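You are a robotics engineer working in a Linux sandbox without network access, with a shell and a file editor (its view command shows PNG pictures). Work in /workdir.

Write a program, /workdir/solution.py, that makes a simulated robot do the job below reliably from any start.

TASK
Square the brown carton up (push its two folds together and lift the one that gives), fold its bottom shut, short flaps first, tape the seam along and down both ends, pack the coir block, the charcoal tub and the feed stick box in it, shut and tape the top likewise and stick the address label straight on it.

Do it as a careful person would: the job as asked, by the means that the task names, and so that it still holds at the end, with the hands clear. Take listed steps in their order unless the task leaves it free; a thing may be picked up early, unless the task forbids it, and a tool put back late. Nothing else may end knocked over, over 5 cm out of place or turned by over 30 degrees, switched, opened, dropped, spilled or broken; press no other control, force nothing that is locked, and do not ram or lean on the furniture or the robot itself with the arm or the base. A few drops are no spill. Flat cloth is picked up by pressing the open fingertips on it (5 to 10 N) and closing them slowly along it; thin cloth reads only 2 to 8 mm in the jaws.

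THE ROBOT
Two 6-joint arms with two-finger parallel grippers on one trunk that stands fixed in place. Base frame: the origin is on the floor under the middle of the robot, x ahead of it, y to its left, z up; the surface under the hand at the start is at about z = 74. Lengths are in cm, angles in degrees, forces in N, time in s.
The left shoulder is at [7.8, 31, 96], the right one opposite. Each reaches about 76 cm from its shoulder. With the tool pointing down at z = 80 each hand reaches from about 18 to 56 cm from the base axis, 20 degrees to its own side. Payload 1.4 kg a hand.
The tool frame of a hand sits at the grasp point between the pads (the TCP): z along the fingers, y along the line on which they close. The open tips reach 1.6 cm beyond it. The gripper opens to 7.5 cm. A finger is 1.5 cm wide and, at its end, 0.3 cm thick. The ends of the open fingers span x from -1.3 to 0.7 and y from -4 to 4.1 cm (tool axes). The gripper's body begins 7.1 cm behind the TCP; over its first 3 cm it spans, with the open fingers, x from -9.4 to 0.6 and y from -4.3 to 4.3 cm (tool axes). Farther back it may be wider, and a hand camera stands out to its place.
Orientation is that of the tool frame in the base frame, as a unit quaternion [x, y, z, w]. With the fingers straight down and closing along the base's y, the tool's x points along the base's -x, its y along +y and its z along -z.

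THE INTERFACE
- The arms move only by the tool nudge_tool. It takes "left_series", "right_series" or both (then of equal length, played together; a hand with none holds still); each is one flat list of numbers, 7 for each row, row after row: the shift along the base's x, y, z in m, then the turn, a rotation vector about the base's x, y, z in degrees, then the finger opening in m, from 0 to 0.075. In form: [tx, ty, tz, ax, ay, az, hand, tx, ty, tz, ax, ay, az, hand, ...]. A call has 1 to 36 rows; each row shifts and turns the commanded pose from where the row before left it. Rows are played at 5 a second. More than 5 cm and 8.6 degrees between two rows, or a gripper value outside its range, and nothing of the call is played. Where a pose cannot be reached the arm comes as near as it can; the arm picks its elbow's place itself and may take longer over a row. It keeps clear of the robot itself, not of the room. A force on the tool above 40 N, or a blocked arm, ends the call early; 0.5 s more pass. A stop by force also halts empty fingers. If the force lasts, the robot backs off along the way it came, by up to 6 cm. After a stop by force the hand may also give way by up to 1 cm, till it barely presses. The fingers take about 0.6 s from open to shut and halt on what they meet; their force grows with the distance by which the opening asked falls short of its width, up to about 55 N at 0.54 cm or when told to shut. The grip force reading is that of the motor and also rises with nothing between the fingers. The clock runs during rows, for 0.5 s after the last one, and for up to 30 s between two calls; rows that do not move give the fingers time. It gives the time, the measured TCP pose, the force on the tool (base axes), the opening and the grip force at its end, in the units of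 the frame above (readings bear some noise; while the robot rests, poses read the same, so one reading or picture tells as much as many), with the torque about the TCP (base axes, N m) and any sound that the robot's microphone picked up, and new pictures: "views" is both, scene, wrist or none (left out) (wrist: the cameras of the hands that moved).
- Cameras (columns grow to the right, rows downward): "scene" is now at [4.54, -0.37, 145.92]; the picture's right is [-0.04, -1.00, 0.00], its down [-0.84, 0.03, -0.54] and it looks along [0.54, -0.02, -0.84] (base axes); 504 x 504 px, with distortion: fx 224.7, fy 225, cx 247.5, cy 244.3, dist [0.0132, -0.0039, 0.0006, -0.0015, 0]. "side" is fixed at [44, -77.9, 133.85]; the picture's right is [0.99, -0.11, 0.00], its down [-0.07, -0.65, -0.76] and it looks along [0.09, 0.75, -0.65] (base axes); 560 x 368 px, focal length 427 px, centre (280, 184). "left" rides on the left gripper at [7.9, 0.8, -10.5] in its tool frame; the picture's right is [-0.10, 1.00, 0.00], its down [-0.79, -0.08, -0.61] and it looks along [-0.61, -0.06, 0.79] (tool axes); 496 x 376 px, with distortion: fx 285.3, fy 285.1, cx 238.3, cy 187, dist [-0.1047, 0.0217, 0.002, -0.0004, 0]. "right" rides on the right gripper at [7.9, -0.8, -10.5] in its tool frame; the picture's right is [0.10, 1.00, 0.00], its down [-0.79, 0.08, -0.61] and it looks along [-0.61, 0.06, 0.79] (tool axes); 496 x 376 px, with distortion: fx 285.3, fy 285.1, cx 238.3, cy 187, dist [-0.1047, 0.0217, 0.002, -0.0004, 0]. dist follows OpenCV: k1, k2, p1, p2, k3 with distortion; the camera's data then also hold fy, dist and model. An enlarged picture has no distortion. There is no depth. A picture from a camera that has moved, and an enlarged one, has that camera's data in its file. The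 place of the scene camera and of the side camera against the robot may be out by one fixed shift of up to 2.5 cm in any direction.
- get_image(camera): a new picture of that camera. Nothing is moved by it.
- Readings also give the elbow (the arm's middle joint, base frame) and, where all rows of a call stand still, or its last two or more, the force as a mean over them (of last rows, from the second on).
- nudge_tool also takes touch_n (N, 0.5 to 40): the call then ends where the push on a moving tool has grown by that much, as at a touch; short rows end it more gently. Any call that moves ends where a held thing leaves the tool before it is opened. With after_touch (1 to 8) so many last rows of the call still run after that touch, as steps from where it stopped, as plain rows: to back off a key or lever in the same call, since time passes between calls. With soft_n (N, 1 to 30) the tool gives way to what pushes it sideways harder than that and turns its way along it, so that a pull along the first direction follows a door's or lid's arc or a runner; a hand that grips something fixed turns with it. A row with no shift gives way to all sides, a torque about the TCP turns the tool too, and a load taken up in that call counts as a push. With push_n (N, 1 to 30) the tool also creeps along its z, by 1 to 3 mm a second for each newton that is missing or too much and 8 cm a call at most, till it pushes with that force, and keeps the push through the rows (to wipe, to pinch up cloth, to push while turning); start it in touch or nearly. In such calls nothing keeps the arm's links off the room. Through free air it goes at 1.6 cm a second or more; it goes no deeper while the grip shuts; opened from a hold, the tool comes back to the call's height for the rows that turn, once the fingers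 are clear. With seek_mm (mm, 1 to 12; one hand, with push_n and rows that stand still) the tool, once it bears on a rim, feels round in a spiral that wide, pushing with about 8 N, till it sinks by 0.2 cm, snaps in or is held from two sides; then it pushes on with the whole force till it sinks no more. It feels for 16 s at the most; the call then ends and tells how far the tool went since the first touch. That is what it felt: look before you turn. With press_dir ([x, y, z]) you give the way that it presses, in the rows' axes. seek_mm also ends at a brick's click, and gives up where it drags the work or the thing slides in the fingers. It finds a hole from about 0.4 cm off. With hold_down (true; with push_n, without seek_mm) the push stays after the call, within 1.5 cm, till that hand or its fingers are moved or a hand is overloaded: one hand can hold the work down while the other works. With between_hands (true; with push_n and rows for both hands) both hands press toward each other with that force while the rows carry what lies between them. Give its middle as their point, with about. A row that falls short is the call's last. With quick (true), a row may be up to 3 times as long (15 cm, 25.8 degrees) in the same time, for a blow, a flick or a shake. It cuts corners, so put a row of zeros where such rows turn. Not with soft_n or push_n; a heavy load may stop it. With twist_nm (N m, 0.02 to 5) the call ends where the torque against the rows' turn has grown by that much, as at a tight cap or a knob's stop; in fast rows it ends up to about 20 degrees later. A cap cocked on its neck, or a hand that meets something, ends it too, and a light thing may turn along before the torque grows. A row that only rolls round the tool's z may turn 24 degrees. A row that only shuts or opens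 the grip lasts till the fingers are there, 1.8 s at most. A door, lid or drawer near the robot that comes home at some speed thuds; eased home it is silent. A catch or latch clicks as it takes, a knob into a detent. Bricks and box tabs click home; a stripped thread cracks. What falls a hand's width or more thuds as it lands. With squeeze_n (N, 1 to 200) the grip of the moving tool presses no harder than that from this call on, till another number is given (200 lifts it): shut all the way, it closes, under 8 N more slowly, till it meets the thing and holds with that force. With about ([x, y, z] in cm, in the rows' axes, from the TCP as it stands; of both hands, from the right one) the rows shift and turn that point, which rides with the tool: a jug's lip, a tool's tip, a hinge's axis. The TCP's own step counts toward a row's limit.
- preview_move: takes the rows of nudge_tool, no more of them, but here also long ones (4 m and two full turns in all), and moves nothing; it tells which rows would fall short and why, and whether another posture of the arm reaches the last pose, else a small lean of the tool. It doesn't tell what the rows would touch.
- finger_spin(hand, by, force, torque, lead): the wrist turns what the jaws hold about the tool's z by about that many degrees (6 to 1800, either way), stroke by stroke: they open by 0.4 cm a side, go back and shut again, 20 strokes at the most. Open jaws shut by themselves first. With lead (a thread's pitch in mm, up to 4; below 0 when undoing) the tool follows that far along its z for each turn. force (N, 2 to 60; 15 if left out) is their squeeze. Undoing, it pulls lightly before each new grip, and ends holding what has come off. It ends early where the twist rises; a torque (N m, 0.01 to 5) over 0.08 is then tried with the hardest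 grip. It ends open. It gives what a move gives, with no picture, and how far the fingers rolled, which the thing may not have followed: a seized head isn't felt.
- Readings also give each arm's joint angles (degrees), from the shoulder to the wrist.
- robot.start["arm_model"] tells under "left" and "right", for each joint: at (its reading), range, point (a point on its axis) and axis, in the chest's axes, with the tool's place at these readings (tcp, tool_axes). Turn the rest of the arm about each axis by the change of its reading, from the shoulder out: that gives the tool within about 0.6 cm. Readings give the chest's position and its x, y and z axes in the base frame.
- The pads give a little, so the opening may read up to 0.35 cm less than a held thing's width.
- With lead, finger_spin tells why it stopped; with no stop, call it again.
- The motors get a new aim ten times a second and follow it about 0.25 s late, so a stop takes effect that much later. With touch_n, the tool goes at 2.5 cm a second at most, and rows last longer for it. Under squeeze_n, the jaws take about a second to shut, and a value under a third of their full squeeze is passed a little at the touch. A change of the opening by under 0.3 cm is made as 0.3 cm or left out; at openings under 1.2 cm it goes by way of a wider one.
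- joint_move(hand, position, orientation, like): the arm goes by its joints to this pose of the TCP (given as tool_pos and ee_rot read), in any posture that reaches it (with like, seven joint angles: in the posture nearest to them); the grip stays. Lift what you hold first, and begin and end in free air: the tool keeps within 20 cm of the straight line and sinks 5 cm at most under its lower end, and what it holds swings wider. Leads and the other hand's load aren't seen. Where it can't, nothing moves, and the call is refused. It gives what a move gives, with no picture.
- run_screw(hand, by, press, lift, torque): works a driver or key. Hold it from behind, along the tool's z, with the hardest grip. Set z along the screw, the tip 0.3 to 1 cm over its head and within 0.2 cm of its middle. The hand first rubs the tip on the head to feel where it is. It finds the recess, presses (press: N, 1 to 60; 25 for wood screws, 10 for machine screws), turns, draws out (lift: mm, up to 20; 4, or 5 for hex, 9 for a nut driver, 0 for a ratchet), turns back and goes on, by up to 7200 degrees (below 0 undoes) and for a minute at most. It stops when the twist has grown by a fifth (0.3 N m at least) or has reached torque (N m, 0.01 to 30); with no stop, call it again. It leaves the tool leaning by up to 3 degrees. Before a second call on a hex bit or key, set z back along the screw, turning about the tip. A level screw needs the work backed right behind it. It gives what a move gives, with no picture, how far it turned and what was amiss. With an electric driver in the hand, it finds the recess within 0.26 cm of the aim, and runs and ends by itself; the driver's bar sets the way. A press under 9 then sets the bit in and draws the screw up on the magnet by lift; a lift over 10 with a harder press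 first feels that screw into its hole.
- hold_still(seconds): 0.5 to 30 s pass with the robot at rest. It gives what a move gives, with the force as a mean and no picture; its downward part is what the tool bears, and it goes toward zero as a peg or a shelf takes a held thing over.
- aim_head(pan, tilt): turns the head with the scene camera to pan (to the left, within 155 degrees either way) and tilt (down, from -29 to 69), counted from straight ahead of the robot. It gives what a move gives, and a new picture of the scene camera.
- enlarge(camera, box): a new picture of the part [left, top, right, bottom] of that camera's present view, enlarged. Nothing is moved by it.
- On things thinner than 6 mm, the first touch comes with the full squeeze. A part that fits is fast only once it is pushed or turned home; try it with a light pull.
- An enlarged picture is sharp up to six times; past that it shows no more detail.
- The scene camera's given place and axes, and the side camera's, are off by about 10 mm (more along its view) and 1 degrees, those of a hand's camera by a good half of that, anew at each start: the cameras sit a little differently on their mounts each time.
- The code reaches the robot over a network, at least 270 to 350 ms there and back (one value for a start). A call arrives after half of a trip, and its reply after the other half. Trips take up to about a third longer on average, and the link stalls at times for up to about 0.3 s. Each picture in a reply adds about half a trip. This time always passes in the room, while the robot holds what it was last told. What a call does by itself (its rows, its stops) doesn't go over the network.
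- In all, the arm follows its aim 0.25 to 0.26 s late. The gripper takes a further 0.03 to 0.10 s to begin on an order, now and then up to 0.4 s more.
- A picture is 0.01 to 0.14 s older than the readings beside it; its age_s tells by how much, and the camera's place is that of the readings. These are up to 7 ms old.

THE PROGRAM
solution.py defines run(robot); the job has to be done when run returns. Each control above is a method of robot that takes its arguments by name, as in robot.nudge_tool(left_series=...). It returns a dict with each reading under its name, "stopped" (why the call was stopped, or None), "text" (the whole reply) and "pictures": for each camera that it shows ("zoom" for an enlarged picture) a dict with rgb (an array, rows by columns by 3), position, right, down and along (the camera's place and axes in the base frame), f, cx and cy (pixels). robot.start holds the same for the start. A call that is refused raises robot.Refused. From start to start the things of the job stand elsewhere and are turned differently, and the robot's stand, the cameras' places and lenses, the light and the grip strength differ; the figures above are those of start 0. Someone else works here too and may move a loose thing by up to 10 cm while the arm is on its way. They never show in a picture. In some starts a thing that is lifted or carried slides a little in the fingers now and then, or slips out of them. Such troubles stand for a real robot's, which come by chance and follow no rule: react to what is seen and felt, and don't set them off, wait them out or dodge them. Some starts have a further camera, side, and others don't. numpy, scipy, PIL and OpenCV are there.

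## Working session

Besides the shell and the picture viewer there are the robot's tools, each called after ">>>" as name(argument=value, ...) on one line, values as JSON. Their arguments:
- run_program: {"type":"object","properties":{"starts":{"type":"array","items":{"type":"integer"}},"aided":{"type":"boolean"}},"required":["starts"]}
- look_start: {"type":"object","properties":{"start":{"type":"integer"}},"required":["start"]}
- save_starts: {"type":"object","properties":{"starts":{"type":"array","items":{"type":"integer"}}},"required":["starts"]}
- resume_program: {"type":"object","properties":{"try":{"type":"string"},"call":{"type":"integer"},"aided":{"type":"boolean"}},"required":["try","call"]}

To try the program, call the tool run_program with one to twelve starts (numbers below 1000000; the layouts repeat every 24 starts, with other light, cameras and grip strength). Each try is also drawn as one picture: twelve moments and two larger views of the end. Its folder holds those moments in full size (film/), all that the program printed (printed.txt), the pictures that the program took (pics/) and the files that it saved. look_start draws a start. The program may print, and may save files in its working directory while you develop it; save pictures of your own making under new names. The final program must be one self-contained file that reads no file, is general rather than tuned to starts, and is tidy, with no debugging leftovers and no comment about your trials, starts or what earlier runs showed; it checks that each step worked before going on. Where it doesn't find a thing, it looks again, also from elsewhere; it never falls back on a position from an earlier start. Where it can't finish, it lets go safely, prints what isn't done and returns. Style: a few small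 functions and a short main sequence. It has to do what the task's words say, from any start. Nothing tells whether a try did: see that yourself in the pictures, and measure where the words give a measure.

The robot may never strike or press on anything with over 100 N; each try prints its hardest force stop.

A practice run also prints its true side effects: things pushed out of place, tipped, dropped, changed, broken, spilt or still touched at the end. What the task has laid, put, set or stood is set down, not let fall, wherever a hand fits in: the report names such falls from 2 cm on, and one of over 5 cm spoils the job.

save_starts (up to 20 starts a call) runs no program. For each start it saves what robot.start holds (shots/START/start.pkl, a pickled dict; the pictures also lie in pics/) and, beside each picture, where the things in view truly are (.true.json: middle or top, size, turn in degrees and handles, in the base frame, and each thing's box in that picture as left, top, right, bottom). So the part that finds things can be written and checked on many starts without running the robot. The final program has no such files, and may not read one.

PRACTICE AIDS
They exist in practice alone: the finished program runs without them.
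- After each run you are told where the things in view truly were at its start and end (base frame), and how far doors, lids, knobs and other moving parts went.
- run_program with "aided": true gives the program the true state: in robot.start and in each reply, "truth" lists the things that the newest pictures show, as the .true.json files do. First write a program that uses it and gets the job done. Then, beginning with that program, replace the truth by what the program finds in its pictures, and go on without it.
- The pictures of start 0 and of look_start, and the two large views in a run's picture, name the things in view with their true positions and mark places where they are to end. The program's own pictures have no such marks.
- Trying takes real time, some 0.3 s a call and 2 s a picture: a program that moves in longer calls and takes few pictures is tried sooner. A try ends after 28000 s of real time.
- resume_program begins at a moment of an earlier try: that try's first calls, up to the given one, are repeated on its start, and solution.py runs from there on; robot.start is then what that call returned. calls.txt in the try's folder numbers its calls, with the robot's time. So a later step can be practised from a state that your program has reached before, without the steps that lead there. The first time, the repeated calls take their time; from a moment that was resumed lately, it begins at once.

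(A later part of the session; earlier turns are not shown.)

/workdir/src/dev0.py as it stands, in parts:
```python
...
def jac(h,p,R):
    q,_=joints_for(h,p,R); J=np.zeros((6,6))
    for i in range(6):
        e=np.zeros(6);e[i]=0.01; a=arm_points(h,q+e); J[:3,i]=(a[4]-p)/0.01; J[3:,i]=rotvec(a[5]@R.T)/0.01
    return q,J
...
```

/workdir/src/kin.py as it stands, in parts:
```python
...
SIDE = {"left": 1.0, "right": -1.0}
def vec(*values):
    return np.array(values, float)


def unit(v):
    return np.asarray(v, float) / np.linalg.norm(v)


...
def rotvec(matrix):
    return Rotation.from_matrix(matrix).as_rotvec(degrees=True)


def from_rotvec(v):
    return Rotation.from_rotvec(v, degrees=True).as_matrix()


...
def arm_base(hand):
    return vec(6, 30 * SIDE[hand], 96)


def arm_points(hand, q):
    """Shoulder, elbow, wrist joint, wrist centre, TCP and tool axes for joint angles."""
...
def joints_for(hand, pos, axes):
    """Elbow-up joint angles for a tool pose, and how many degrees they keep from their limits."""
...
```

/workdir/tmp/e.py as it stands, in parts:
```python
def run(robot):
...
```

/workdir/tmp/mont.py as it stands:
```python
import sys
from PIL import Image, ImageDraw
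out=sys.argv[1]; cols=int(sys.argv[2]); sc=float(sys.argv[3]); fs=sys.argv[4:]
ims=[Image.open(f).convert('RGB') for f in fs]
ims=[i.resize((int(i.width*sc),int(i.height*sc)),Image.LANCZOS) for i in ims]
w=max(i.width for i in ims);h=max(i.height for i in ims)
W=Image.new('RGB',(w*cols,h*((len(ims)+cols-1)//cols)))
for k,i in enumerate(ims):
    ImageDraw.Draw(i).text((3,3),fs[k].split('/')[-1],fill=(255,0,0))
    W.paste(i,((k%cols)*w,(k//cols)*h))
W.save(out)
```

View /workdir/start0/pics/000_scene.png

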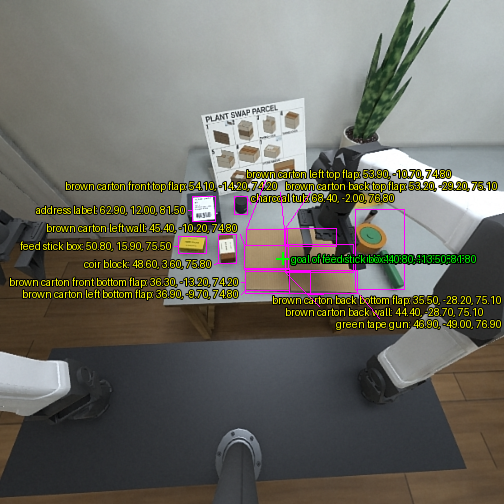

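View /workdir/start0/pics/000_side.png

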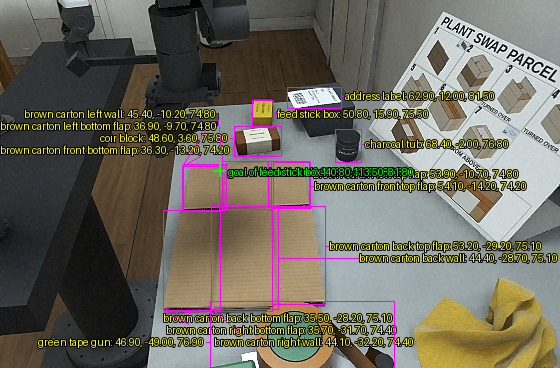

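```bash
cd /workdir && cat tmp/e.py && ls runs/015_start1 runs/015_start1/pics | head -40 && python3 -c "
import json
d=json.load(open('shots/1/pics/000_scene.true.json'))
print(json.dumps(d)[:6000])
print(open('shots/1/pics/000_right.json').read())
"; ls shots/1/pics
```

```text
def run(robot):
    d=D(robot)
    rng=np.random.default_rng(1)
    T={t['name']:t for t in robot.start['truth']}
    c=np.array(T['brown carton back wall']['centre'])+[0,7,0]
    d.go(left=([28,40,97],DOWN))
    for h in ['right','left']:
        n=0; last=joints_for(h,*d.cmd[h])[0]
        while n<22:
            eye=c+[rng.uniform(-25,8),rng.uniform(-22,22),rng.uniform(22,36)]
            tg=c+[rng.uniform(-2,2),rng.uniform(-2,2),0]
            fs=heading(rng.uniform(-180,180))
            p,R=campose(h,eye,tg,fs); p,R=campose(h,eye,tg+R[:,0]*-7,fs)
            q,m=joints_for(h,p,R)
            if m<6 or p[2]<88 or p[0]<22 or np.abs(q-last).max()>70: continue
            way=[]
            for f in np.linspace(0,1,8)[1:]:
                a=arm_points(h,last+(q-last)*f); way.append((a[4],a[5]))
            if min(w[0][2] for w in way)<87: continue
            d.go(**{h:way},views='wrist',hold=2,step=4,turn=8)
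            last=q; n+=1
        if h=='right':
            q=joints_for(h,vec(30,-48,96),DOWN)[0]
            d.go(right=[arm_points(h,last+(q-last)*f)[4:6] for f in np.linspace(0,1,10)[1:]])
            d.zoom('scene',c,24)
            d.go(left=([30,10,96],DOWN))
runs/015_start1:
calls.txt
film
film.png
log.pkl
pics
printed.txt
solution.py

runs/015_start1/pics:
000_left.json
000_left.png
000_right.json
000_right.png
000_scene.json
000_scene.png
000_side.json
000_side.png
002_right.json
002_right.png
004_right.json
004_right.png
005_right.json
005_right.png
007_right.json
007_right.png
008_right.json
008_right.png
010_right.json
010_right.png
011_right.json
011_right.png
013_right.json
013_right.png
014_right.json
014_right.png
016_right.json
016_right.png
017_right.json
017_right.png
{"time_s": 0.0, "things": [{"name": "brown carton", "centre": [43.0, -14.5, 74.2], "size": [22.0, 10.1, 0.4], "yaw": -90.0, "tilt": 0, "foot_top_z": [74.0, 74.3]}, {"name": "coir block", "centre": [34.0, 3.0, 75.8], "size": [10.0, 5.2, 3.6], "yaw": -2.0, "tilt": 0, "foot_top_z": [74.0, 77.6], "box": [211, 274, 229, 307]}, {"name": "brown carton inside", "top": [38.5, -14.5, 81.8], "size": [20.8, 13.8], "yaw": -90.0}, {"name": "charcoal tub", "centre": [35.0, 15.2, 76.8], "size": [5.2, 5.2, 5.6], "yaw": -20.0, "tilt": 0, "foot_top_z": [74.0, 79.6], "box": [171, 277, 191, 299]}, {"name": "feed stick box", "centre": [45.6, 13.3, 75.5], "size": [8.5, 4.8, 3.0], "yaw": 180.0, "tilt": 0, "foot_top_z": [74.0, 77.0], "box": [182, 248, 200, 274]}, {"name": "address label", "centre": [54.5, 7.0, 81.5], "size": [7.6, 11.4, 0.0], "yaw": -90.0, "tilt": 0, "foot_top_z": [81.4, 81.6], "box": [196, 217, 219, 243]}, {"name": "brown carton back bottom flap", "centre": [34.1, -29.5, 75.1], "handles": [[31.1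, -33.1, 75.1]], "moves": "turns", "axis": [0.0, -1.0, 0.0], "pivot": [37.9, -29.5, 75.1], "now": 0.0, "shut_open": [90.0, 0.0], "box": [285, 272, 355, 298]}, {"name": "brown carton back wall", "centre": [43.0, -29.5, 75.1], "moves": "turns", "axis": [-1.0, 0.0, 0.0], "pivot": [43.0, -40.5, 74.9], "now": 178.0, "shut_open": [90.0, 0.0], "box": [280, 248, 348, 277]}, {"name": "brown carton right bottom flap", "centre": [34.5, -33.0, 74.4], "handles": [[31.5, -30.6, 74.4]], "moves": "turns", "axis": [0.0, 1.0, -0.03], "pivot": [38.3, -33.0, 74.4], "now": -0.0, "shut_open": [90.0, 0.0]}, {"name": "brown carton front bottom flap", "centre": [34.1, -14.5, 74.2], "handles": [[31.1, -10.9, 74.2]], "moves": "turns", "axis": [0.0, 1.0, 0.0], "pivot": [37.9, -14.5, 74.2], "now": 0.0, "shut_open": [90.0, 0.0], "box": [243, 277, 308, 302]}, {"name": "brown carton right wall", "centre": [43.0, -33.0, 74.4], "moves": "turns", "axis": [-1.0, 0.0, 0.0], "pivot": [43.0, -25.5, 74.3], "now": 2.0, "shut_open": [90.0, 0.0]}, {"name": "brown carton left bottom flap", "centre": [34.5, -11.0, 74.8], "handles": [[31.5, -13.4, 74.9]], "moves": "turns", "axis": [0.0, -1.0, 0.03], "pivot": [38.3, -11.0, 74.8], "now": 0.0, "shut_open": [90.0, 0.0], "box": [241, 275, 287, 300]}, {"name": "brown carton left wall", "centre": [43.0, -11.0, 74.8], "moves": "turns", "axis": [-1.0, 0.0, 0.0], "pivot": [43.0, -18.5, 74.9], "now": 2.0, "shut_open": [90.0, 0.0], "box": [238, 252, 285, 279]}, {"name": "brown carton back top flap", "centre": [51.9, -29.5, 75.1], "handles": [[54.9, -29.5, 75.1]], "moves": "turns", "axis": [0.0, 1.0, 0.0], "pivot": [48.1, -29.5, 75.1], "now": 0.0, "shut_open": [90.0, 0.0], "box": [278, 232, 338, 251]}, {"name": "brown carton right top flap", "centre": [51.5, -33.0, 74.4], "handles":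 [[54.5, -33.0, 74.4]], "moves": "turns", "axis": [0.0, -1.0, 0.03], "pivot": [47.7, -33.0, 74.4], "now": -0.0, "shut_open": [90.0, 0.0]}, {"name": "brown carton front top flap", "centre": [51.9, -14.5, 74.2], "handles": [[54.9, -14.5, 74.2]], "moves": "turns", "axis": [0.0, -1.0, 0.0], "pivot": [48.1, -14.5, 74.2], "now": 0.0, "shut_open": [90.0, 0.0], "box": [240, 235, 280, 251]}]}
{"position": [28.4, -24.98, 106.54], "right": [-0.101, 0.9949, 0.0028], "down": [0.7869, 0.0782, 0.6121], "along": [0.6088, 0.0641, -0.7907], "f": 285.3, "cx": 238.3, "cy": 187.0, "fy": 285.1, "dist": [-0.1047, 0.0217, 0.002, -0.0004, 0], "model": "radial", "age_s": 0.102}
000_left.json
000_left.png
000_left.true.json
000_right.json
000_right.png
000_right.true.json
000_scene.json
000_scene.png
000_scene.true.json
000_side.json
000_side.png
000_side.true.json
```

```bash
cd /workdir && python3 tmp/mont.py tmp/a.png 6 0.5 $(ls runs/015_start1/pics/*right.png | head -24)
```

```text
(no output)
```

View /workdir/tmp/a.png

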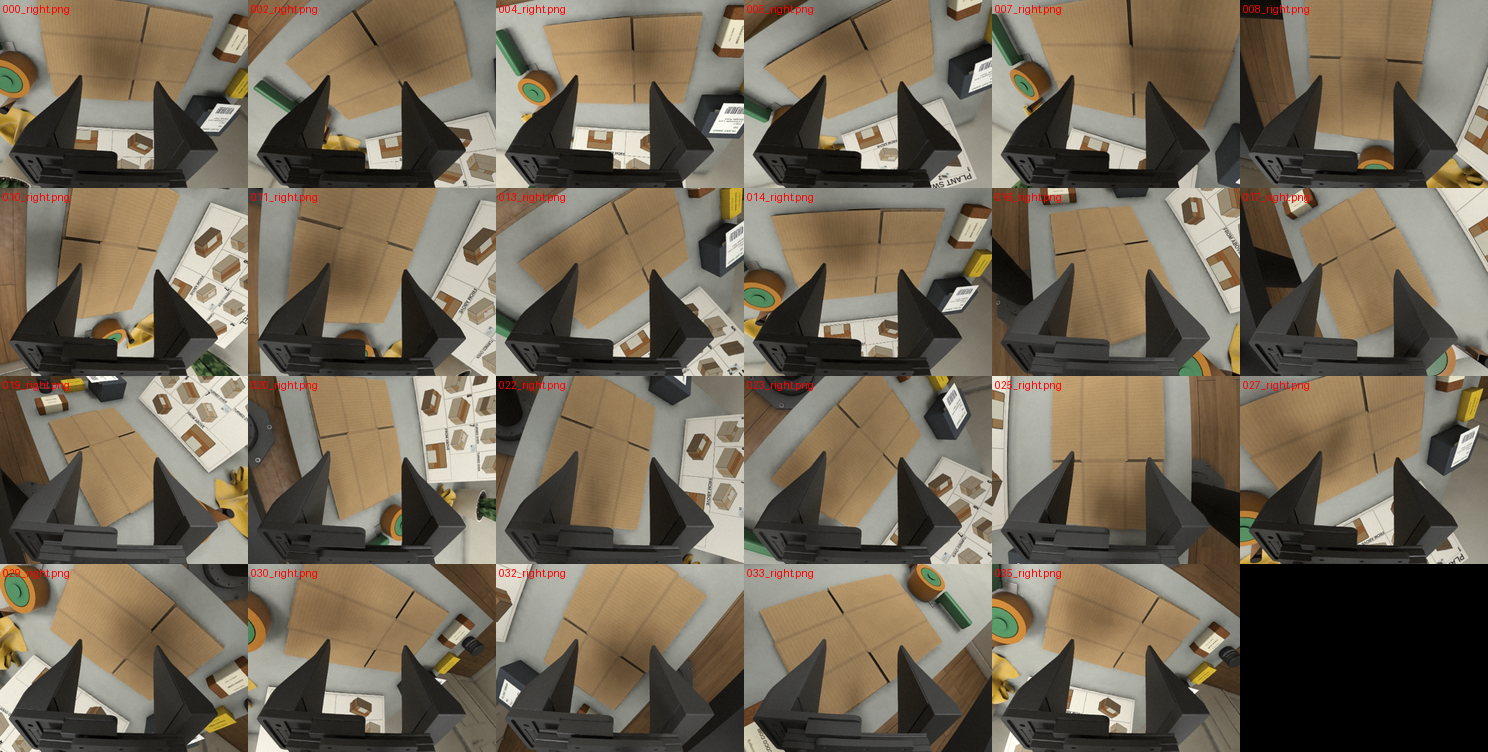

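```bash
cd /workdir && cat > src/cam.py <<'EOF'


class View:
    """A picture together with the camera that took it."""

    def __init__(self, picture):
        self.rgb = np.asarray(picture["rgb"])
        self.eye = np.array(picture["position"], float)
        axes = np.column_stack([picture["right"], picture["down"], picture["along"]])
        self.axes = Rotation.from_matrix(axes).as_matrix()
        self.focal = vec(picture["f"], picture.get("fy", picture["f"]))
        self.centre = vec(picture["cx"], picture["cy"])
        self.dist = np.array(picture.get("dist", [0] * 5), float)

    def depth(self, points):
        return (np.asarray(points, float) - self.eye) @ self.axes[:, 2]

    def pixels(self, points):
        p = (np.asarray(points, float) - self.eye) @ self.axes
        depth = np.maximum(p[..., 2], 0.5)
        x, y = np.clip(p[..., 0] / depth, -1.6, 1.6), np.clip(p[..., 1] / depth, -1.6, 1.6)
        k1, k2, p1, p2, _ = self.dist
        r2 = x * x + y * y
        gain = 1 + k1 * r2 + k2 * r2 * r2
        return self.centre + self.focal * np.stack([x * gain + 2 * p1 * x * y + p2 * (r2 + 2 * x * x),
                                                    y * gain + p1 * (r2 + 2 * y * y) + 2 * p2 * x * y], -1)

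    def rays(self, pixels):
        flat = (np.asarray(pixels, float).reshape(-1, 1, 2) - self.centre) / self.focal
        flat = cv2.undistortPoints(flat, np.eye(3), self.dist)[:, 0]
        rays = np.column_stack([flat, np.ones(len(flat))]) @ self.axes.T
        return rays.reshape(np.shape(pixels)[:-1] + (3,))

    def on_plane(self, pixels, point, normal=Z):
        rays = self.rays(pixels)
        return self.eye + rays * (np.dot(point - self.eye, normal) / (rays @ normal))[..., None]

    def shows(self, pixels, border=2):
        size = vec(*self.rgb.shape[1::-1])
        return ((pixels > border) & (pixels < size - 1 - border)).all(-1)
EOF
cat > tmp/cal.py <<'EOF'
import sys,pickle,copy
exec(open('src/kin.py').read()); exec(open('src/cam.py').read())
np.set_printoptions(precision=2,suppress=True,linewidth=170)
from scipy.ndimage import map_coordinates
def model(c):
    P=[];T=[];N=[]
    def seg(a,b,n):
        a=np.array(a,float);b=np.array(b,float);k=int(np.linalg.norm(b-a)/0.5)
        for f in np.linspace(0,1,k): P.append(a+(b-a)*f);T.append(unit(b-a));N.append(np.array(n,float))
    for s in(-1,1):
        seg([s*12.7,-24.5,75.25],[s*12.7,-5,75.25],[s,0,0])
        seg([s*12.7,-3,74.3],[s*12.7,10,74.3],[s,0,0])
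        seg([s*6,10.7,74.5],[s*11.5,10.7,74.5],[0,1,0])
        seg([s*6,-25.7,75.2],[s*11.5,-25.7,75.2],[0,-1,0])
    seg([-4,11.1,74.6],[4,11.1,74.6],[0,1,0]); seg([-4,-26.1,75.1],[4,-26.1,75.1],[0,-1,0])
    return np.array(P)+[c[0],c[1],0],np.array(T),np.array(N)
def fit(v,P,T,N):
    im=v.rgb.astype(float); s=im.sum(2)+10
    br=cv2.GaussianBlur((im[...,0]-im[...,2])/s,(0,0),0.7); dark=cv2.dilate((s<230).astype(np.uint8),np.ones((5,5)))
    e0,A0=v.eye.copy(),v.axes.copy(); x=np.zeros(6)
    def setp(x): v.eye=e0+x[:3]; v.axes=from_rotvec(x[3:])@A0
    for w in (36,25,14,8,4,3):
        setp(x); p=v.pixels(P); t=v.pixels(P+T*.1)-p; t/=np.linalg.norm(t,axis=1)[:,None]
        n=t[:,::-1]*[1,-1]; n*=np.sign(((v.pixels(P+N*.1)-p)*n).sum(1))[:,None]
        o=np.arange(-w-3,w+3.1,.5); q=p[:,None]+n[:,None]*o[None,:,None]
        pr=map_coordinates(br,[q[...,1],q[...,0]],order=1,mode='nearest'); dk=map_coordinates(dark,[q[...,1],q[...,0]],order=0,mode='nearest')
        g=(pr[:,:-4]-pr[:,4:]); g[(dk[:,:-4]+dk[:,4:])>0]=0; g[~v.shows(q[:,2:-2])]=0
        g*=(pr[:,4:]<0.12)
        k=g[:,1:-1].argmax(1)+1; i=np.arange(len(k)); a,b,c=g[i,k-1],g[i,k],g[i,k+1]
        off=o[2:-2][k]+.25*(a-c)/np.minimum(a-2*b+c,-1e-6); ok=(b>0.04)&(a>0)&(c>0)
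        tgt=p+n*off[:,None]
        def res(x):
            setp(x); return np.r_[((v.pixels(P[ok])-tgt[ok])*n[ok]).sum(1),x[:3]/2,x[3:]/4]
        r=least_squares(res,x,loss='cauchy',f_scale=max(.5,w/6)); x=r.x
    setp(x); rr=r.fun[:-6]; cov=np.sqrt(np.diag(np.linalg.inv(r.jac.T@r.jac)))*0.7
    return x,ok.sum(),np.median(abs(rr)),cov
out={}
for run,c in(('015_start1',(43,-14.5)),('015_start15',(43,-9.5))):
    L=pickle.load(open('runs/%s/log.pkl'%run,'rb')); M=model(c); out[run]=[]; ims=[]
    for name,kw,r in L['log']:
        for h in SIDE:
            if h in r.get('pictures',{}):
                v=View(r['pictures'][h]); e0,A0=v.eye.copy(),v.axes.copy(); x,n,med,cov=fit(v,*M)
                q=joints_for(h,np.array(r[h+'_tool_pos']),Rotation.from_quat(r[h+'_ee_rot']).as_matrix())[0]
                out[run].append(dict(h=h,q=q,e0=e0,A0=A0,e=v.eye,A=v.axes,n=n,med=med,cov=cov,x=x,p=np.array(r[h+'_tool_pos']),R=Rotation.from_quat(r[h+'_ee_rot']).as_matrix()))
                if run.endswith('t1'): print(h[0],q.round(0),x,n,round(med,2),cov.max().round(2))
                im=v.rgb.copy()
                for p in v.pixels(M[0]): cv2.circle(im,tuple(int(round(a)) for a in p),1,(255,0,0),-1)
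                ims.append(cv2.resize(im,None,fx=.5,fy=.5,interpolation=cv2.INTER_AREA))
    ims=ims[:24]
    cv2.imwrite('tmp/%s.png'%run,np.vstack([np.hstack(ims[i:i+6]) for i in range(0,24,6)])[...,::-1])
pickle.dump(out,open('tmp/cal.pkl','wb'))
EOF
python3 tmp/cal.py
```

```text
r [24. 21. 93. 70. 11. 64.] [-0.49  0.26 -0.1   0.63 -1.13  0.82] 139 0.22 0.23
r [23. 16. 87. 82.  9. 35.] [-0.51 -0.18 -0.11  1.39 -1.04  1.08] 161 0.18 0.24
r [ 17.  -5. 120.  53.   0.  47.] [-0.17  0.36  0.02  0.06 -0.83  1.  ] 111 0.18 0.3
r [29. 39. 78. 77. 22. 45.] [-0.44 -0.14 -0.08  1.59 -0.98  0.59] 102 0.19 0.31
r [  6.  34.  74.  80. -13. 101.] [-0.13  0.04  0.35  0.39 -1.33  0.62] 102 0.08 0.3
r [ 19. -19. 141.  30.   1.  96.] [-0.75 -0.08 -0.33 -0.29 -1.69  1.14] 104 0.23 0.23
r [  1.   7. 118.  42. -14.  80.] [-0.57  0.18  0.29 -0.06 -1.42  0.81] 119 0.17 0.4
r [ -9.  12. 106.  65. -20.  24.] [-0.4   0.05  0.04  0.32 -1.8   0.73] 138 0.18 0.22
r [  6.   2. 110.  63.  -6.  12.] [-0.2   0.17  0.04  0.3  -0.92  0.99] 115 0.24 0.35
r [-37.  33. 108.  69. -56.  55.] [-1.04  0.03 -0.02 -1.01 -3.06 -0.24] 141 0.21 0.26
r [-22.  28.  87.  78. -42.  99.] [ 0.41 -0.03  0.31 -0.68 -0.83  0.09] 165 0.13 0.33
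r [-55.  24. 120.  78. -62.  40.] [-0.75  0.39  0.17 -2.05 -2.22 -0.56] 151 0.24 0.29
r [-21. -40. 149.  44. -37.  88.] [-0.81  0.35 -0.22 -1.12 -2.14  0.44] 106 0.18 0.34
r [-26.  24. 104.  68. -46.  41.] [-0.65  0.03  0.06 -0.48 -2.48  0.16] 145 0.19 0.39
r [-19.  20.  96.  78. -33.  25.] [-0.76 -0.23 -0.24  0.25 -2.79  0.2 ] 161 0.17 0.29
r [ 41.  40.  80.  81.  35. -34.] [ 0.49 -0.    0.2   1.24  1.53 -0.15] 78 0.09 2.32
r [ -8.  18. 106.  55. -24.  11.] [-0.28  0.15  0.13  0.16 -1.25  0.44] 120 0.22 0.21
r [24. 19. 92. 73. 18. -2.] [-0.34 -0.14 -0.13  1.41 -0.43  0.93] 136 0.17 0.21
r [ -8.  21.  90.  74. -14. -30.] [-0.45 -0.5  -0.35  1.15 -1.81  0.93] 152 0.2 0.22
r [ 27.   1. 116.  50.  21. -90.] [-0.77 -0.06  0.05  0.44 -0.47  0.84] 135 0.08 0.23
r [ 61.  41. 103.  63.  58. -75.] [-0.21  0.03 -0.21  0.25  0.58 -0.6 ] 163 0.29 0.19
r [ -0.  12.  93.  75.  -4. -19.] [-0.34 -0.4  -0.15  1.16 -1.17  1.1 ] 163 0.19 0.22
l [-37.  32.  99.  17.  40. -69.] [-2.45  0.08  0.58 -5.49 -3.29  2.35] 142 0.2 0.29
l [-40.  42.  69.  50.  30. -47.] [-2.61 -1.42 -0.11 -4.8  -4.15  3.17] 138 0.16 0.24
l [-59.  43.  49.  71.  -1. -46.] [-2.43 -1.99 -0.94 -8.09 -2.88  3.41] 129 0.26 0.27
l [-58.  28.  81.  42.   6. -93.] [ 0.  0.  0.  0. -0. -0.] 20 3.41 2.68
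l [-52.  20.  89.  41.  17. -95.] [-1.49 -0.11  1.2  -7.7  -1.93  2.23] 119 0.16 0.71
l [-55.  37.  74.  42.   6. -77.] [ 0.08  0.2  -0.03 -2.11 -1.69  6.18] 33 0.24 1.81
l [-44.  35.  62.  69.  21. -44.] [-3.27 -2.3  -0.64 -5.05 -4.72  3.92] 100 0.17 0.48
l [-51.  23.  94.  33.  19. -78.] [  -0.      0.   1171.03   38.75    0.16    0.28] 12 0.12 2118.1
l [ -60.   43.   62.   50.   -1. -103.] [11.57 -7.22 -0.36  1.29  8.28 12.67] 67 0.27 4.62
l [-30.  44.  67.  50.  53. -84.] [-3.11 -0.38  0.55 -3.14 -4.41  2.43] 169 0.17 0.28
l [-51.  52.  48.  61.  12. -43.] [-2.02 -1.17 -0.77 -7.21 -3.19  2.93] 113 0.18 0.22
l [-32.  33.  85.  36.  49. -95.] [-3.3  -0.53  0.86 -3.64 -4.51  2.19] 175 0.21 0.25
l [-55.  45.  67.  44.   3. -81.] [ -0.1  -20.8   23.31   0.08  16.41  10.  ] 70 0.26 6.52
l [ -37.   38.   98.   11.   41. -111.] [-2.99 -0.14  1.26 -4.61 -4.26  2.52] 148 0.27 0.22
l [ -54.   43.   56.   55.   14. -109.] [-2.33 -0.56  1.26 -7.16 -2.87  2.93] 134 0.17 0.32
l [-32.  50.  60.  53.  47. -80.] [-3.16 -0.49  0.36 -3.46 -4.67  2.62] 176 0.21 0.23
l [-44.  24. 108.  14.  26. -79.] [ -0.51   0.63 -16.89  -8.4  -25.14   0.61] 66 0.54 0.7
l [ -40.   34.   93.   18.   33. -102.] [-2.66  0.12  1.38 -5.77 -3.41  2.33] 153 0.16 0.28
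l [ -43.    2.  134.   -8.   29. -110.] [ -3.28  -0.59 -17.51  -7.62 -23.3    1.62] 85 0.52 0.55
l [-30.  52.  72.  40.  58. -80.] [-3.07 -0.23  0.51 -2.92 -4.21  2.14] 148 0.2 0.25
l [ -56.   12.  110.   17.   12. -110.] [-1.78  0.21  1.82 -8.24 -1.5   2.07] 130 0.21 0.37
l [-50.  39.  68.  47.  17. -90.] [-2.74 -1.34  0.51 -6.45 -3.9   3.21] 114 0.17 0.72/workdir/tmp/cal.py:23: RuntimeWarning: invalid value encountered in divide
  setp(x); p=v.pixels(P); t=v.pixels(P+T*.1)-p; t/=np.linalg.norm(t,axis=1)[:,None]
```

```bash
cd /workdir && cat > tmp/cal2.py <<'EOF'
import sys,pickle,copy
exec(open('src/kin.py').read())
np.set_printoptions(precision=2,suppress=True,linewidth=190)
O=pickle.load(open('tmp/cal.pkl','rb'))
def grav(h,q):
    # unit gravity torques at the 6 joints from a point mass at the hand (1 kg at 8 cm in front of the wrist centre), and links
    def U(q):
        s,e,j,c,t,A=arm_points(h,q); return (c+A@vec(1.5,0,7))[2]*1.0+c[2]*.4+j[2]*.6+e[2]*1.0
    return np.array([-(U(q+np.eye(6)[i]*.01)-U(q))/np.radians(.01)*.0981 for i in range(6)])
for run in O:
  for h in SIDE:
    D=[d for d in O[run] if d['h']==h]
    last=None
    for d in D:
        d['dir']=np.zeros(6) if last is None else np.sign(d['q']-last); last=d['q']; d['g']=grav(h,d['q'])
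    D=[d for d in D if d['n']>95 and d['med']<.35 and d['cov'].max()<.75]
    print(run,h,len(D))
    for name,use in (('off+mount',[0,1]),('+sag',[0,1,2]),('+dir',[0,1,3]),('+gsign',[0,1,4]),('+sag+dir',[0,1,2,3]),('all',[0,1,2,3,4])):
        def res(x):
            P=np.zeros((5,6)); P[use]=x.reshape(-1,6); out=[]
            for d in D:
                a=arm_points(h,d['q']+P[0]+P[2]*d['g']+P[3]*d['dir']+P[4]*np.tanh(d['g']/.05)); p,R=a[4],a[5]
                ce=d['R'].T@(d['e0']-d['p']); cA=d['R'].T@d['A0']
                e=p+R@(ce+P[1,:3]); A=R@from_rotvec(P[1,3:])@cA
                # compare where it matters: 30 cm ahead, plus rotation
                out+=list((e+A[:,2]*30)-(d['e']+d['A'][:,2]*30))+list(rotvec(A@d['A'].T)*.4)
            return np.r_[out,x*np.repeat(np.array([.05,.25,.1,.2,.2])[use],6)]
        r=least_squares(res,np.zeros(6*len(use))); e=r.fun[:6*len(D)].reshape(-1,6)
        print('  %-10s'%name,'rms',e.std(0)*[1,1,1,2.5,2.5,2.5],*r.x.reshape(-1,6).round(1))
EOF
python3 tmp/cal2.py
```

```text
015_start1 left 15
  off+mount  rms [0.37 0.31 0.29 0.46 0.6  0.5 ] [ -1.7  -3.2   6.3 -10.6  -0.6  -4.2] [ 1.3  0.6 -0.5  1.3 -0.4 -0.3]
  +sag       rms [0.31 0.29 0.19 0.5  0.61 0.41] [ -1.4  -6.7   5.3 -10.1   0.7  -4.1] [ 1.1  0.4  0.2  1.  -1.  -0.2] [ 0.   0.2  0.5 -1.3  1.6 -0.1]
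  +dir       rms [0.36 0.29 0.24 0.49 0.61 0.43] [ -1.6  -3.6   6.9 -10.9  -0.3  -4.2] [ 1.3  0.5 -0.4  1.3 -0.6 -0.3] [-0.2  0.1  0.   0.2 -0.2 -0.1]
  +gsign     rms [0.37 0.31 0.29 0.46 0.6  0.49] [-1.7 -3.   5.9 -9.9 -0.4 -4.6] [ 1.3  0.6 -0.5  1.3 -0.4 -0.3] [ 0.  -0.2  0.4 -0.6  0.2  0.5]
  +sag+dir   rms [0.31 0.28 0.2  0.51 0.59 0.43] [ -1.5  -6.4   4.9 -10.2   0.8  -4.2] [ 1.1  0.4  0.1  1.1 -1.1 -0.2] [ 0.   0.2  0.5 -1.4  1.6 -0. ] [-0.1 -0.1 -0.1  0.1 -0.   0. ]
  all        rms [0.31 0.28 0.2  0.51 0.6  0.42] [-1.5 -6.   4.7 -9.6  0.8 -4.4] [ 1.1  0.3  0.1  1.  -1.1 -0.2] [ 0.   0.2  0.5 -1.3  1.7 -0.1] [-0.1 -0.1 -0.1  0.1 -0.   0. ] [ 0.  -0.4  0.3 -0.6  0.   0.2]
015_start1 right 21
  off+mount  rms [0.11 0.11 0.08 0.26 0.49 0.16] [-0.2 -0.7  1.6 -1.8 -0.6 -1.1] [ 0.3  0.1 -0.3 -0.3 -0.4 -0.1]
  +sag       rms [0.1  0.09 0.08 0.27 0.43 0.15] [-0.1 -1.4  0.8 -1.6 -0.5 -1. ] [ 0.2  0.1 -0.3 -0.4 -0.3 -0.1] [0.  0.1 0.1 0.4 0.3 1.3]
  +dir       rms [0.11 0.1  0.09 0.25 0.46 0.14] [-0.2 -0.8  1.5 -1.7 -0.6 -1.1] [ 0.3  0.1 -0.3 -0.3 -0.4 -0.1] [-0.  -0.  -0.1 -0.2  0.   0.1]
  +gsign     rms [0.11 0.11 0.08 0.23 0.48 0.16] [-0.2 -0.7  1.4 -1.6 -0.6 -1.1] [ 0.3  0.1 -0.3 -0.3 -0.4 -0.1] [ 0.  -0.   0.1  0.1  0.1  0.3]
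  +sag+dir   rms [0.1  0.09 0.08 0.27 0.42 0.13] [-0.2 -1.4  0.9 -1.6 -0.6 -1. ] [ 0.2  0.1 -0.3 -0.4 -0.3 -0.1] [0.  0.1 0.1 0.4 0.3 1.2] [-0.  -0.   0.   0.   0.   0.1]
  all        rms [0.1  0.09 0.08 0.24 0.41 0.16] [-0.1 -1.2  1.  -1.7 -0.6 -1. ] [ 0.2  0.1 -0.3 -0.4 -0.3 -0.1] [ 0.   0.1  0.1  0.6 -0.   0.1] [-0.  -0.   0.   0.   0.   0.1] [ 0.  -0.1  0.1 -0.1  0.1  0.2]
015_start15 left 21
  off+mount  rms [0.15 0.17 0.22 0.27 0.24 0.21] [-1.1 -0.8  2.2 -3.3 -1.5  1.4] [ 0.6  0.1 -0.6  0.5 -0.   0. ]
  +sag       rms [0.14 0.14 0.21 0.31 0.23 0.21] [-1.2 -1.9  3.7 -3.2 -1.6  1.3] [ 0.5  0.1 -0.5  0.5  0.1  0. ] [ 0.   0.1 -0.2 -0.1  0.2 -0.1]
  +dir       rms [0.13 0.15 0.21 0.28 0.22 0.21] [-1.2 -0.7  2.3 -3.5 -1.6  1.4] [ 0.6  0.1 -0.7  0.5  0.   0. ] [-0.2 -0.  -0.1 -0.  -0.1  0.1]
  +gsign     rms [0.15 0.16 0.22 0.3  0.22 0.21] [-1.2 -0.9  2.2 -2.8 -1.6  1.4] [ 0.6  0.1 -0.6  0.5  0.1  0. ] [ 0.  -0.1  0.1 -0.4  0.1 -0. ]
  +sag+dir   rms [0.13 0.14 0.21 0.3  0.22 0.2 ] [-1.2 -1.5  3.2 -3.4 -1.6  1.3] [ 0.6  0.1 -0.6  0.5  0.   0. ] [-0.   0.1 -0.2 -0.1  0.1 -0.2] [-0.1 -0.1 -0.1  0.  -0.1  0.1]
  all        rms [0.13 0.14 0.21 0.3  0.21 0.2 ] [-1.2 -1.4  3.  -3.2 -1.6  1.3] [ 0.6  0.1 -0.6  0.5  0.1  0. ] [-0.   0.1 -0.1 -0.  -0.   0. ] [-0.1 -0.1 -0.1  0.  -0.1  0. ] [ 0.  -0.1  0.2 -0.2  0.1 -0. ]
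015_start15 right 22
  off+mount  rms [0.23 0.82 0.66 1.04 2.17 1.83] [-0.1 -1.9  3.1 -2.6  0.5  2.9] [-0.3  0.1 -0.7 -0.4 -0.2  0. ]
  +sag       rms [0.2  0.81 0.66 1.   2.06 1.81] [ 0.2 -2.5 -1.7 -3.1  0.8  3.3] [-0.4  0.1 -1.  -0.5 -0.2  0. ] [ 0.   0.1  1.1 -1.2 -0.6  3. ]
  +dir       rms [0.24 0.81 0.66 1.07 2.13 1.82] [-0.1 -1.8  3.1 -2.7  0.5  3. ] [-0.3  0.1 -0.8 -0.4 -0.2  0. ] [ 0.1  0.1  0.4  0.4  0.2 -0.2]
  +gsign     rms [0.23 0.82 0.66 1.08 2.16 1.8 ] [-0.1 -1.7  2.8 -2.5  0.5  3. ] [-0.3  0.1 -0.7 -0.4 -0.2  0. ] [-0.  -0.1  0.2  0.1  0.   0.4]
  +sag+dir   rms [0.21 0.81 0.66 0.99 2.   1.8 ] [ 0.3 -2.7 -2.8 -3.   0.8  3.4] [-0.4  0.  -1.  -0.6 -0.2  0.1] [ 0.   0.2  1.3 -1.4 -0.6  2.8] [-0.1  0.1  0.5  0.4 -0.  -0.3]
  all        rms [0.21 0.78 0.66 1.02 2.   1.82] [ 0.3 -2.5 -2.6 -3.1  0.8  3.4] [-0.4  0.  -1.  -0.6 -0.1  0.1] [-0.   0.2  1.3 -1.2 -1.3  1.7] [-0.1  0.1  0.5  0.4  0.  -0.3] [-0.  -0.2 -0.2 -0.1  0.4  0.2]
```

```bash
cd /workdir && cat > tmp/cal3.py <<'EOF'
exec(open('tmp/cal2.py').read().split('for run in O')[0])
for run in O:
  for h in SIDE:
    D=[d for d in O[run] if d['h']==h]
    last=None
    for d in D:
        d['dir']=np.zeros(6) if last is None else np.sign(d['q']-last); last=d['q']; d['g']=grav(h,d['q'])
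    D=[d for d in D if d['n']>95 and d['med']<.35 and d['cov'].max()<.75]
    print(run,h,len(D))
    for name,use in (('off+mount',[0,1]),('+base',[0,1,5]),('+scale',[0,1,6]),('+sag',[0,1,2]),('base+mount',[1,5]),('+base+sag',[0,1,2,5])):
        def pose(P,d):
            a=arm_points(h,d['q']+P[0]+P[2]*d['g']+P[3]*d['dir']+P[4]*np.tanh(d['g']/.05)+P[6]*d['q']/100); p,R=a[4],a[5]
            B=from_rotvec(P[5,3:]); return arm_base(h)+P[5,:3]+B@(p-arm_base(h)),B@R
        def res(x):
            P=np.zeros((7,6)); P[use]=x.reshape(-1,6); out=[]
            for d in D:
                p,R=pose(P,d)
                ce=d['R'].T@(d['e0']-d['p']); cA=d['R'].T@d['A0']
                e=p+R@(ce+P[1,:3]); A=R@from_rotvec(P[1,3:])@cA
                out+=list((e+A[:,2]*30)-(d['e']+d['A'][:,2]*30))+list(rotvec(A@d['A'].T)*.3)
            return np.r_[out,x*np.repeat(np.array([.02,.1,.05,.2,.2,.03,.02])[use],6)]
        r=least_squares(res,np.zeros(6*len(use)),loss='soft_l1',f_scale=.15); e=r.fun[:6*len(D)].reshape(-1,6)
        P=np.zeros((7,6)); P[use]=r.x.reshape(-1,6)
        print('  %-10s'%name,'mad',np.median(abs(e),0)*1.5*[1,1,1,3.3,3.3,3.3],*r.x.reshape(-1,6).round(1),'tcp',np.mean([pose(P,d)[0]-d['p'] for d in D],0))
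EOF
python3 tmp/cal3.py
```

```text
015_start1 left 15
  off+mount  mad [0.45 0.28 0.26 0.42 0.92 0.37] [ -1.7  -2.4   5.5 -10.6  -0.7  -4.2] [ 1.5  0.8 -0.8  1.5 -0.3 -0.3] tcp [-0.3  -1.79  0.5 ]
  +base      mad [0.17 0.24 0.08 0.35 0.36 0.29] [-0.1 -2.1  1.4 -8.9  0.8 -4.4] [-0.1 -0.1  1.4  0.5  0.1 -0.1] [-3.3  1.6  1.   1.8 -0.  -0.1] tcp [-1.97 -0.28  2.24]
  +scale     mad [0.29 0.22 0.24 0.48 0.64 0.27] [-1.5 -4.4 11.9 -9.7 -0.1 -5. ] [ 0.8  0.5  0.   1.2 -0.6 -0.3] [ 0.8 -1.6 -5.  -3.2 -1.2 -0.7] tcp [-0.96 -1.32  1.22]
  +sag       mad [0.29 0.32 0.13 0.64 0.8  0.42] [-1.3 -6.4  4.7 -9.8  1.1 -3.9] [ 1.3  0.5  0.2  1.1 -1.4 -0.3] [ 0.   0.2  0.5 -1.6  1.3 -0.3] tcp [-0.72 -1.24  1.12]
  base+mount mad [0.21 0.7  0.93 2.38 0.93 0.78] [ 0.4  0.5 -1.7  0.2 -0.3  0.4] [-3.2 -4.3 -5.  -4.9 -3.   2.7] tcp [-1.28 -2.77  0.07]
  +base+sag  mad [0.14 0.19 0.09 0.3  0.33 0.23] [-0.  -3.9  1.9 -8.8  1.  -4.2] [-0.  -0.1  1.2  0.5  0.1 -0.1] [-0.   0.1  0.   0.1  0.2 -1.4] [-3.1  1.2  0.5  1.8 -0.1 -0. ] tcp [-1.92 -0.4   2.08]
015_start1 right 21
  off+mount  mad [0.12 0.11 0.04 0.3  0.62 0.19] [-0.2 -0.7  1.5 -1.7 -0.7 -1.1] [ 0.3  0.1 -0.3 -0.3 -0.5 -0.1] tcp [-0.05  0.01 -0.27]
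  +base      mad [0.05 0.09 0.05 0.25 0.42 0.2 ] [-0.2 -0.7  0.7 -1.  -0.7 -1.2] [ 0.2  0.1 -0.3 -0.3 -0.3 -0.1] [-0.2  0.1 -0.4 -0.3 -0.2 -0.1] tcp [-0.13  0.09 -0.25]
  +scale     mad [0.08 0.11 0.05 0.34 0.59 0.16] [-0.2 -0.8  2.3 -0.7 -0.6 -1.1] [ 0.2  0.1 -0.2 -0.4 -0.4 -0.1] [ 0.3 -0.3 -0.8 -1.3 -0.1 -0.1] tcp [-0.11  0.01 -0.16]
  +sag       mad [0.07 0.11 0.06 0.23 0.5  0.15] [-0.1 -1.3  0.8 -1.6 -0.6 -1. ] [ 0.2  0.1 -0.3 -0.4 -0.3 -0. ] [-0.   0.1  0.1  0.3  0.3  1.8] tcp [-0.09  0.02 -0.22]
  base+mount mad [0.22 0.12 0.17 0.5  0.51 0.18] [ 0.3 -0.2 -0.4 -0.5 -0.5 -1.5] [-0.1  0.4 -0.8  0.3 -0.7 -0.5] tcp [-0.03  0.11 -0.4 ]
  +base+sag  mad [0.05 0.09 0.06 0.29 0.4  0.08] [-0.2 -0.7  0.5 -1.1 -0.7 -1.1] [ 0.2  0.1 -0.2 -0.4 -0.2 -0.1] [0.  0.  0.1 0.4 0.6 1.2] [-0.2  0.1 -0.2 -0.2 -0.4 -0.1] tcp [-0.15  0.06 -0.15]
015_start15 left 21
  off+mount  mad [0.14 0.22 0.22 0.21 0.59 0.31] [-1.2 -0.8  2.1 -3.  -1.5  1.4] [ 0.6  0.1 -0.6  0.6  0.   0. ] tcp [-0.33 -0.51 -0.13]
  +base      mad [0.17 0.12 0.1  0.26 0.2  0.21] [-0.4 -0.5  0.8 -2.6 -0.6  1.4] [ 0.4  0.2 -0.3  0.5  0.1  0. ] [-0.7  0.1  0.   0.8 -0.8 -0.2] tcp [-0.64 -0.46  0.05]
  +scale     mad [0.16 0.19 0.19 0.32 0.49 0.45] [-1.7 -1.2  2.4 -3.9 -1.6  1.3] [ 0.5  0.1 -0.7  0.5  0.1  0. ] [-1.   0.8  0.1  0.8 -0.6  0.2] tcp [-0.34 -0.53 -0.27]
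  +sag       mad [0.16 0.18 0.21 0.28 0.5  0.35] [-1.2 -2.2  4.1 -3.2 -1.5  1.3] [ 0.5  0.  -0.4  0.4  0.1  0. ] [-0.   0.1 -0.3 -0.2  0.4  0. ] tcp [-0.44 -0.41 -0.04]
  base+mount mad [0.14 0.13 0.33 0.54 0.4  0.32] [ 0.5  0.4 -0.8  0.6 -0.2  1.3] [-0.1 -0.4 -1.9 -0.5 -2.4 -0.5] tcp [-0.41 -0.67 -0.41]
  +base+sag  mad [0.15 0.11 0.11 0.24 0.18 0.24] [-0.4 -0.9  2.1 -2.5 -0.7  1.3] [ 0.4  0.2 -0.3  0.5  0.2  0. ] [ 0.   0.  -0.2  0.1  0.2 -0.7] [-0.7  0.1 -0.1  0.7 -0.9 -0.2] tcp [-0.65 -0.45  0.07]
015_start15 right 22
  off+mount  mad [0.1  0.11 0.16 0.37 0.8  0.28] [-0.2 -0.8  1.6 -1.8  0.2  3.1] [ 0.2  0.2 -0.6 -0.1 -0.8  0.1] tcp [ 0.07 -0.06 -0.32]
  +base      mad [0.11 0.15 0.11 0.35 0.5  0.26] [ 0.4 -0.7  1.8 -1.8 -0.   3.9] [ 0.   0.  -0.8 -0.4 -0.4  0.1] [ 0.2 -0.2 -0.2 -0.9 -0.6  0.2] tcp [ 0.06  0.1  -0.51]
  +scale     mad [0.12 0.12 0.15 0.41 0.52 0.26] [-0.2 -0.8  2.4 -1.   0.3  3.2] [ 0.1  0.2 -0.6 -0.1 -0.7  0. ] [ 0.1 -0.2 -0.6 -1.5  0.3 -0.2] tcp [ 0.03 -0.06 -0.33]
  +sag       mad [0.07 0.14 0.14 0.32 0.57 0.22] [-0.1 -1.3  0.6 -1.9  0.4  3.2] [ 0.1  0.2 -0.6 -0.1 -0.7  0.1] [-0.   0.1  0.3  0.1 -0.1  0.7] tcp [ 0.02 -0.05 -0.35]
  base+mount mad [0.11 0.23 0.12 0.52 0.47 0.27] [ 0.1  0.8 -0.7 -0.4 -0.6  3.8] [-0.  -0.1 -0.8 -0.8 -1.1  0.4] tcp [-0.07  0.01 -0.45]
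  +base+sag  mad [0.11 0.13 0.09 0.4  0.48 0.25] [ 0.4 -1.1  1.2 -2.4  0.1  4. ] [ 0.   0.  -0.9 -0.4 -0.3  0.1] [0.  0.1 0.3 0.1 0.4 0. ] [ 0.3 -0.2  0.  -0.7 -0.8  0.2] tcp [ 0.06  0.08 -0.55]
```

View /workdir/tmp/015_start15.png

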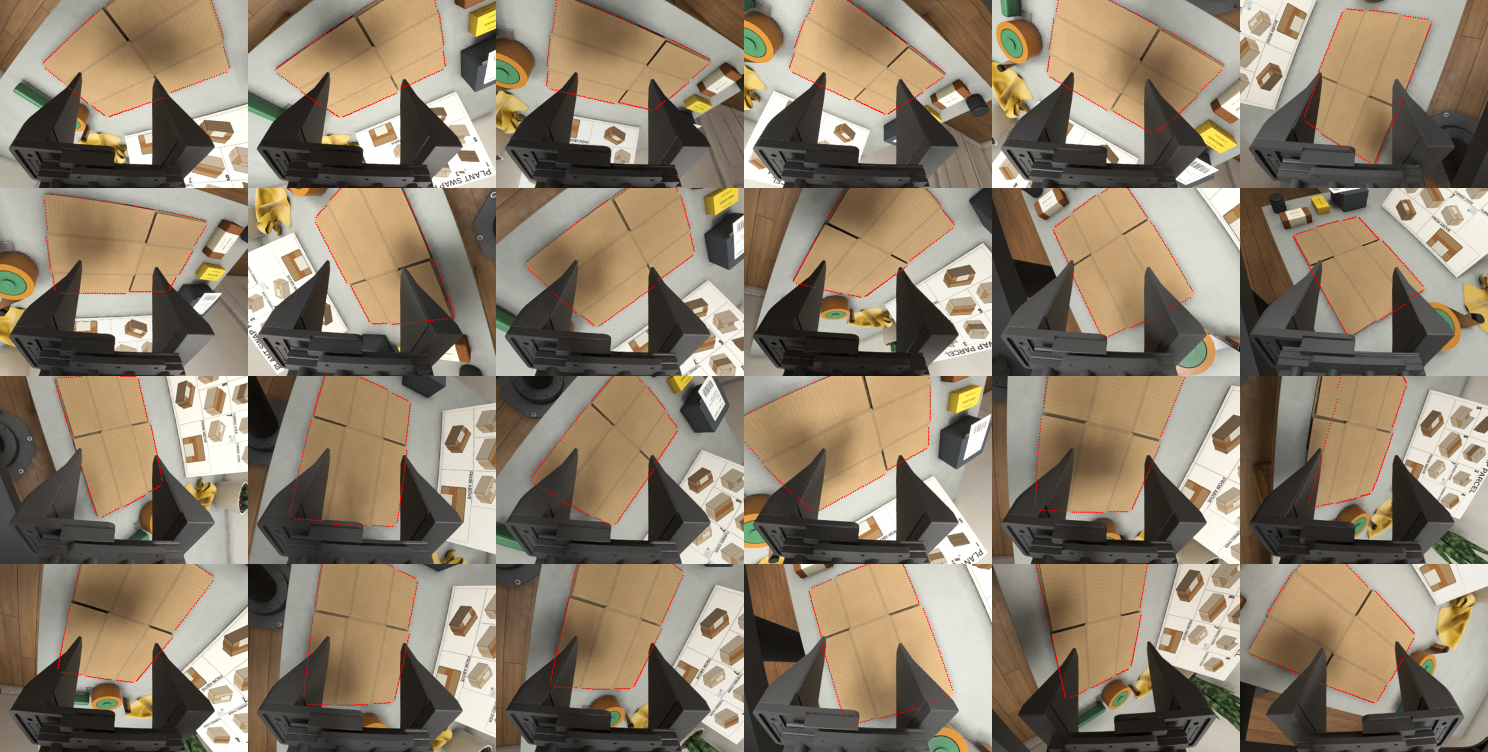

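```bash
cd /workdir && cat > tmp/t.py <<'EOF'
import pickle
exec(open('src/kin.py').read()); exec(open('src/cam.py').read())
np.set_printoptions(precision=2,suppress=True,linewidth=190)
for s,h,off in((1,'left',[-1.7,-2.4,5.5,-10.6,-0.7,-4.2]),(1,'right',[-0.2,-0.7,1.5,-1.7,-0.7,-1.1]),(15,'left',[-1.2,-0.8,2.1,-3,-1.5,1.4]),(15,'right',[-.2,-.8,1.6,-1.8,.2,3.1])):
    r=pickle.load(open('shots/%d/start.pkl'%s,'rb')); p=np.array(r[h+'_tool_pos']);R=Rotation.from_quat(r[h+'_ee_rot']).as_matrix()
    q=joints_for(h,p,R)[0]; a=arm_points(h,q+off); print(s,h,p,a[4]-p,rotvec(a[5]@R.T))
ims=[]
for s in range(12):
    r=pickle.load(open('shots/%d/start.pkl'%s,'rb'))
    for h in SIDE:
        v=View(r['pictures'][h]); p=np.array(r[h+'_tool_pos']);R=Rotation.from_quat(r[h+'_ee_rot']).as_matrix()
        im=v.rgb.copy()
        if s<4: print(s,h,R.T@(v.eye-p),v.focal,v.centre,v.dist,(R.T@v.axes)[:,2].round(3))
        for y in(-3.75,3.75):
            for x in(-1.3,.7):
                u=v.pixels(p+R@vec(x,y,1.6)); cv2.circle(im,tuple(int(round(a)) for a in u),1,(255,0,0),-1)
        ims.append(im[120:260,110:360])
cv2.imwrite('tmp/a.png',np.vstack([np.hstack(ims[i:i+6]) for i in range(0,24,6)])[...,::-1])
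EOF
python3 tmp/t.py
```

```text
1 left [30.65 13.06 96.06] [ 1.27 -1.92 -1.42] [-3.49 -6.66  2.54]
1 right [ 36.31 -24.12  95.98] [ 0.04  0.02 -0.31] [ 0.83 -0.79  0.91]
15 left [30.89 12.68 96.01] [ 0.14 -0.21 -0.63] [ 0.43 -2.23 -2.58]
15 right [ 30.9  -12.65  98.46] [ 0.16  0.14 -0.33] [ 0.36 -0.94 -3.3 ]
0 left [  7.89   0.81 -10.52] [285.3 285.1] [238.3 187. ] [-0.1   0.02  0.   -0.    0.  ] [-0.61 -0.06  0.79]
0 right [  7.89  -0.74 -10.58] [285.3 285.1] [238.3 187. ] [-0.1   0.02  0.   -0.    0.  ] [-0.61  0.06  0.79]
1 left [  7.9    0.8  -10.49] [285.3 285.1] [238.3 187. ] [-0.1   0.02  0.   -0.    0.  ] [-0.61 -0.06  0.79]
1 right [  7.91  -0.79 -10.56] [285.3 285.1] [238.3 187. ] [-0.1   0.02  0.   -0.    0.  ] [-0.61  0.06  0.79]
2 left [  7.95   0.82 -10.47] [285.3 285.1] [238.3 187. ] [-0.1   0.02  0.   -0.    0.  ] [-0.61 -0.06  0.79]
2 right [  7.92  -0.73 -10.55] [285.3 285.1] [238.3 187. ] [-0.1   0.02  0.   -0.    0.  ] [-0.61  0.06  0.79]
3 left [  7.93   0.81 -10.48] [285.3 285.1] [238.3 187. ] [-0.1   0.02  0.   -0.    0.  ] [-0.61 -0.06  0.79]
3 right [  7.9   -0.76 -10.57] [285.3 285.1] [238.3 187. ] [-0.1   0.02  0.   -0.    0.  ] [-0.61  0.06  0.79]
```

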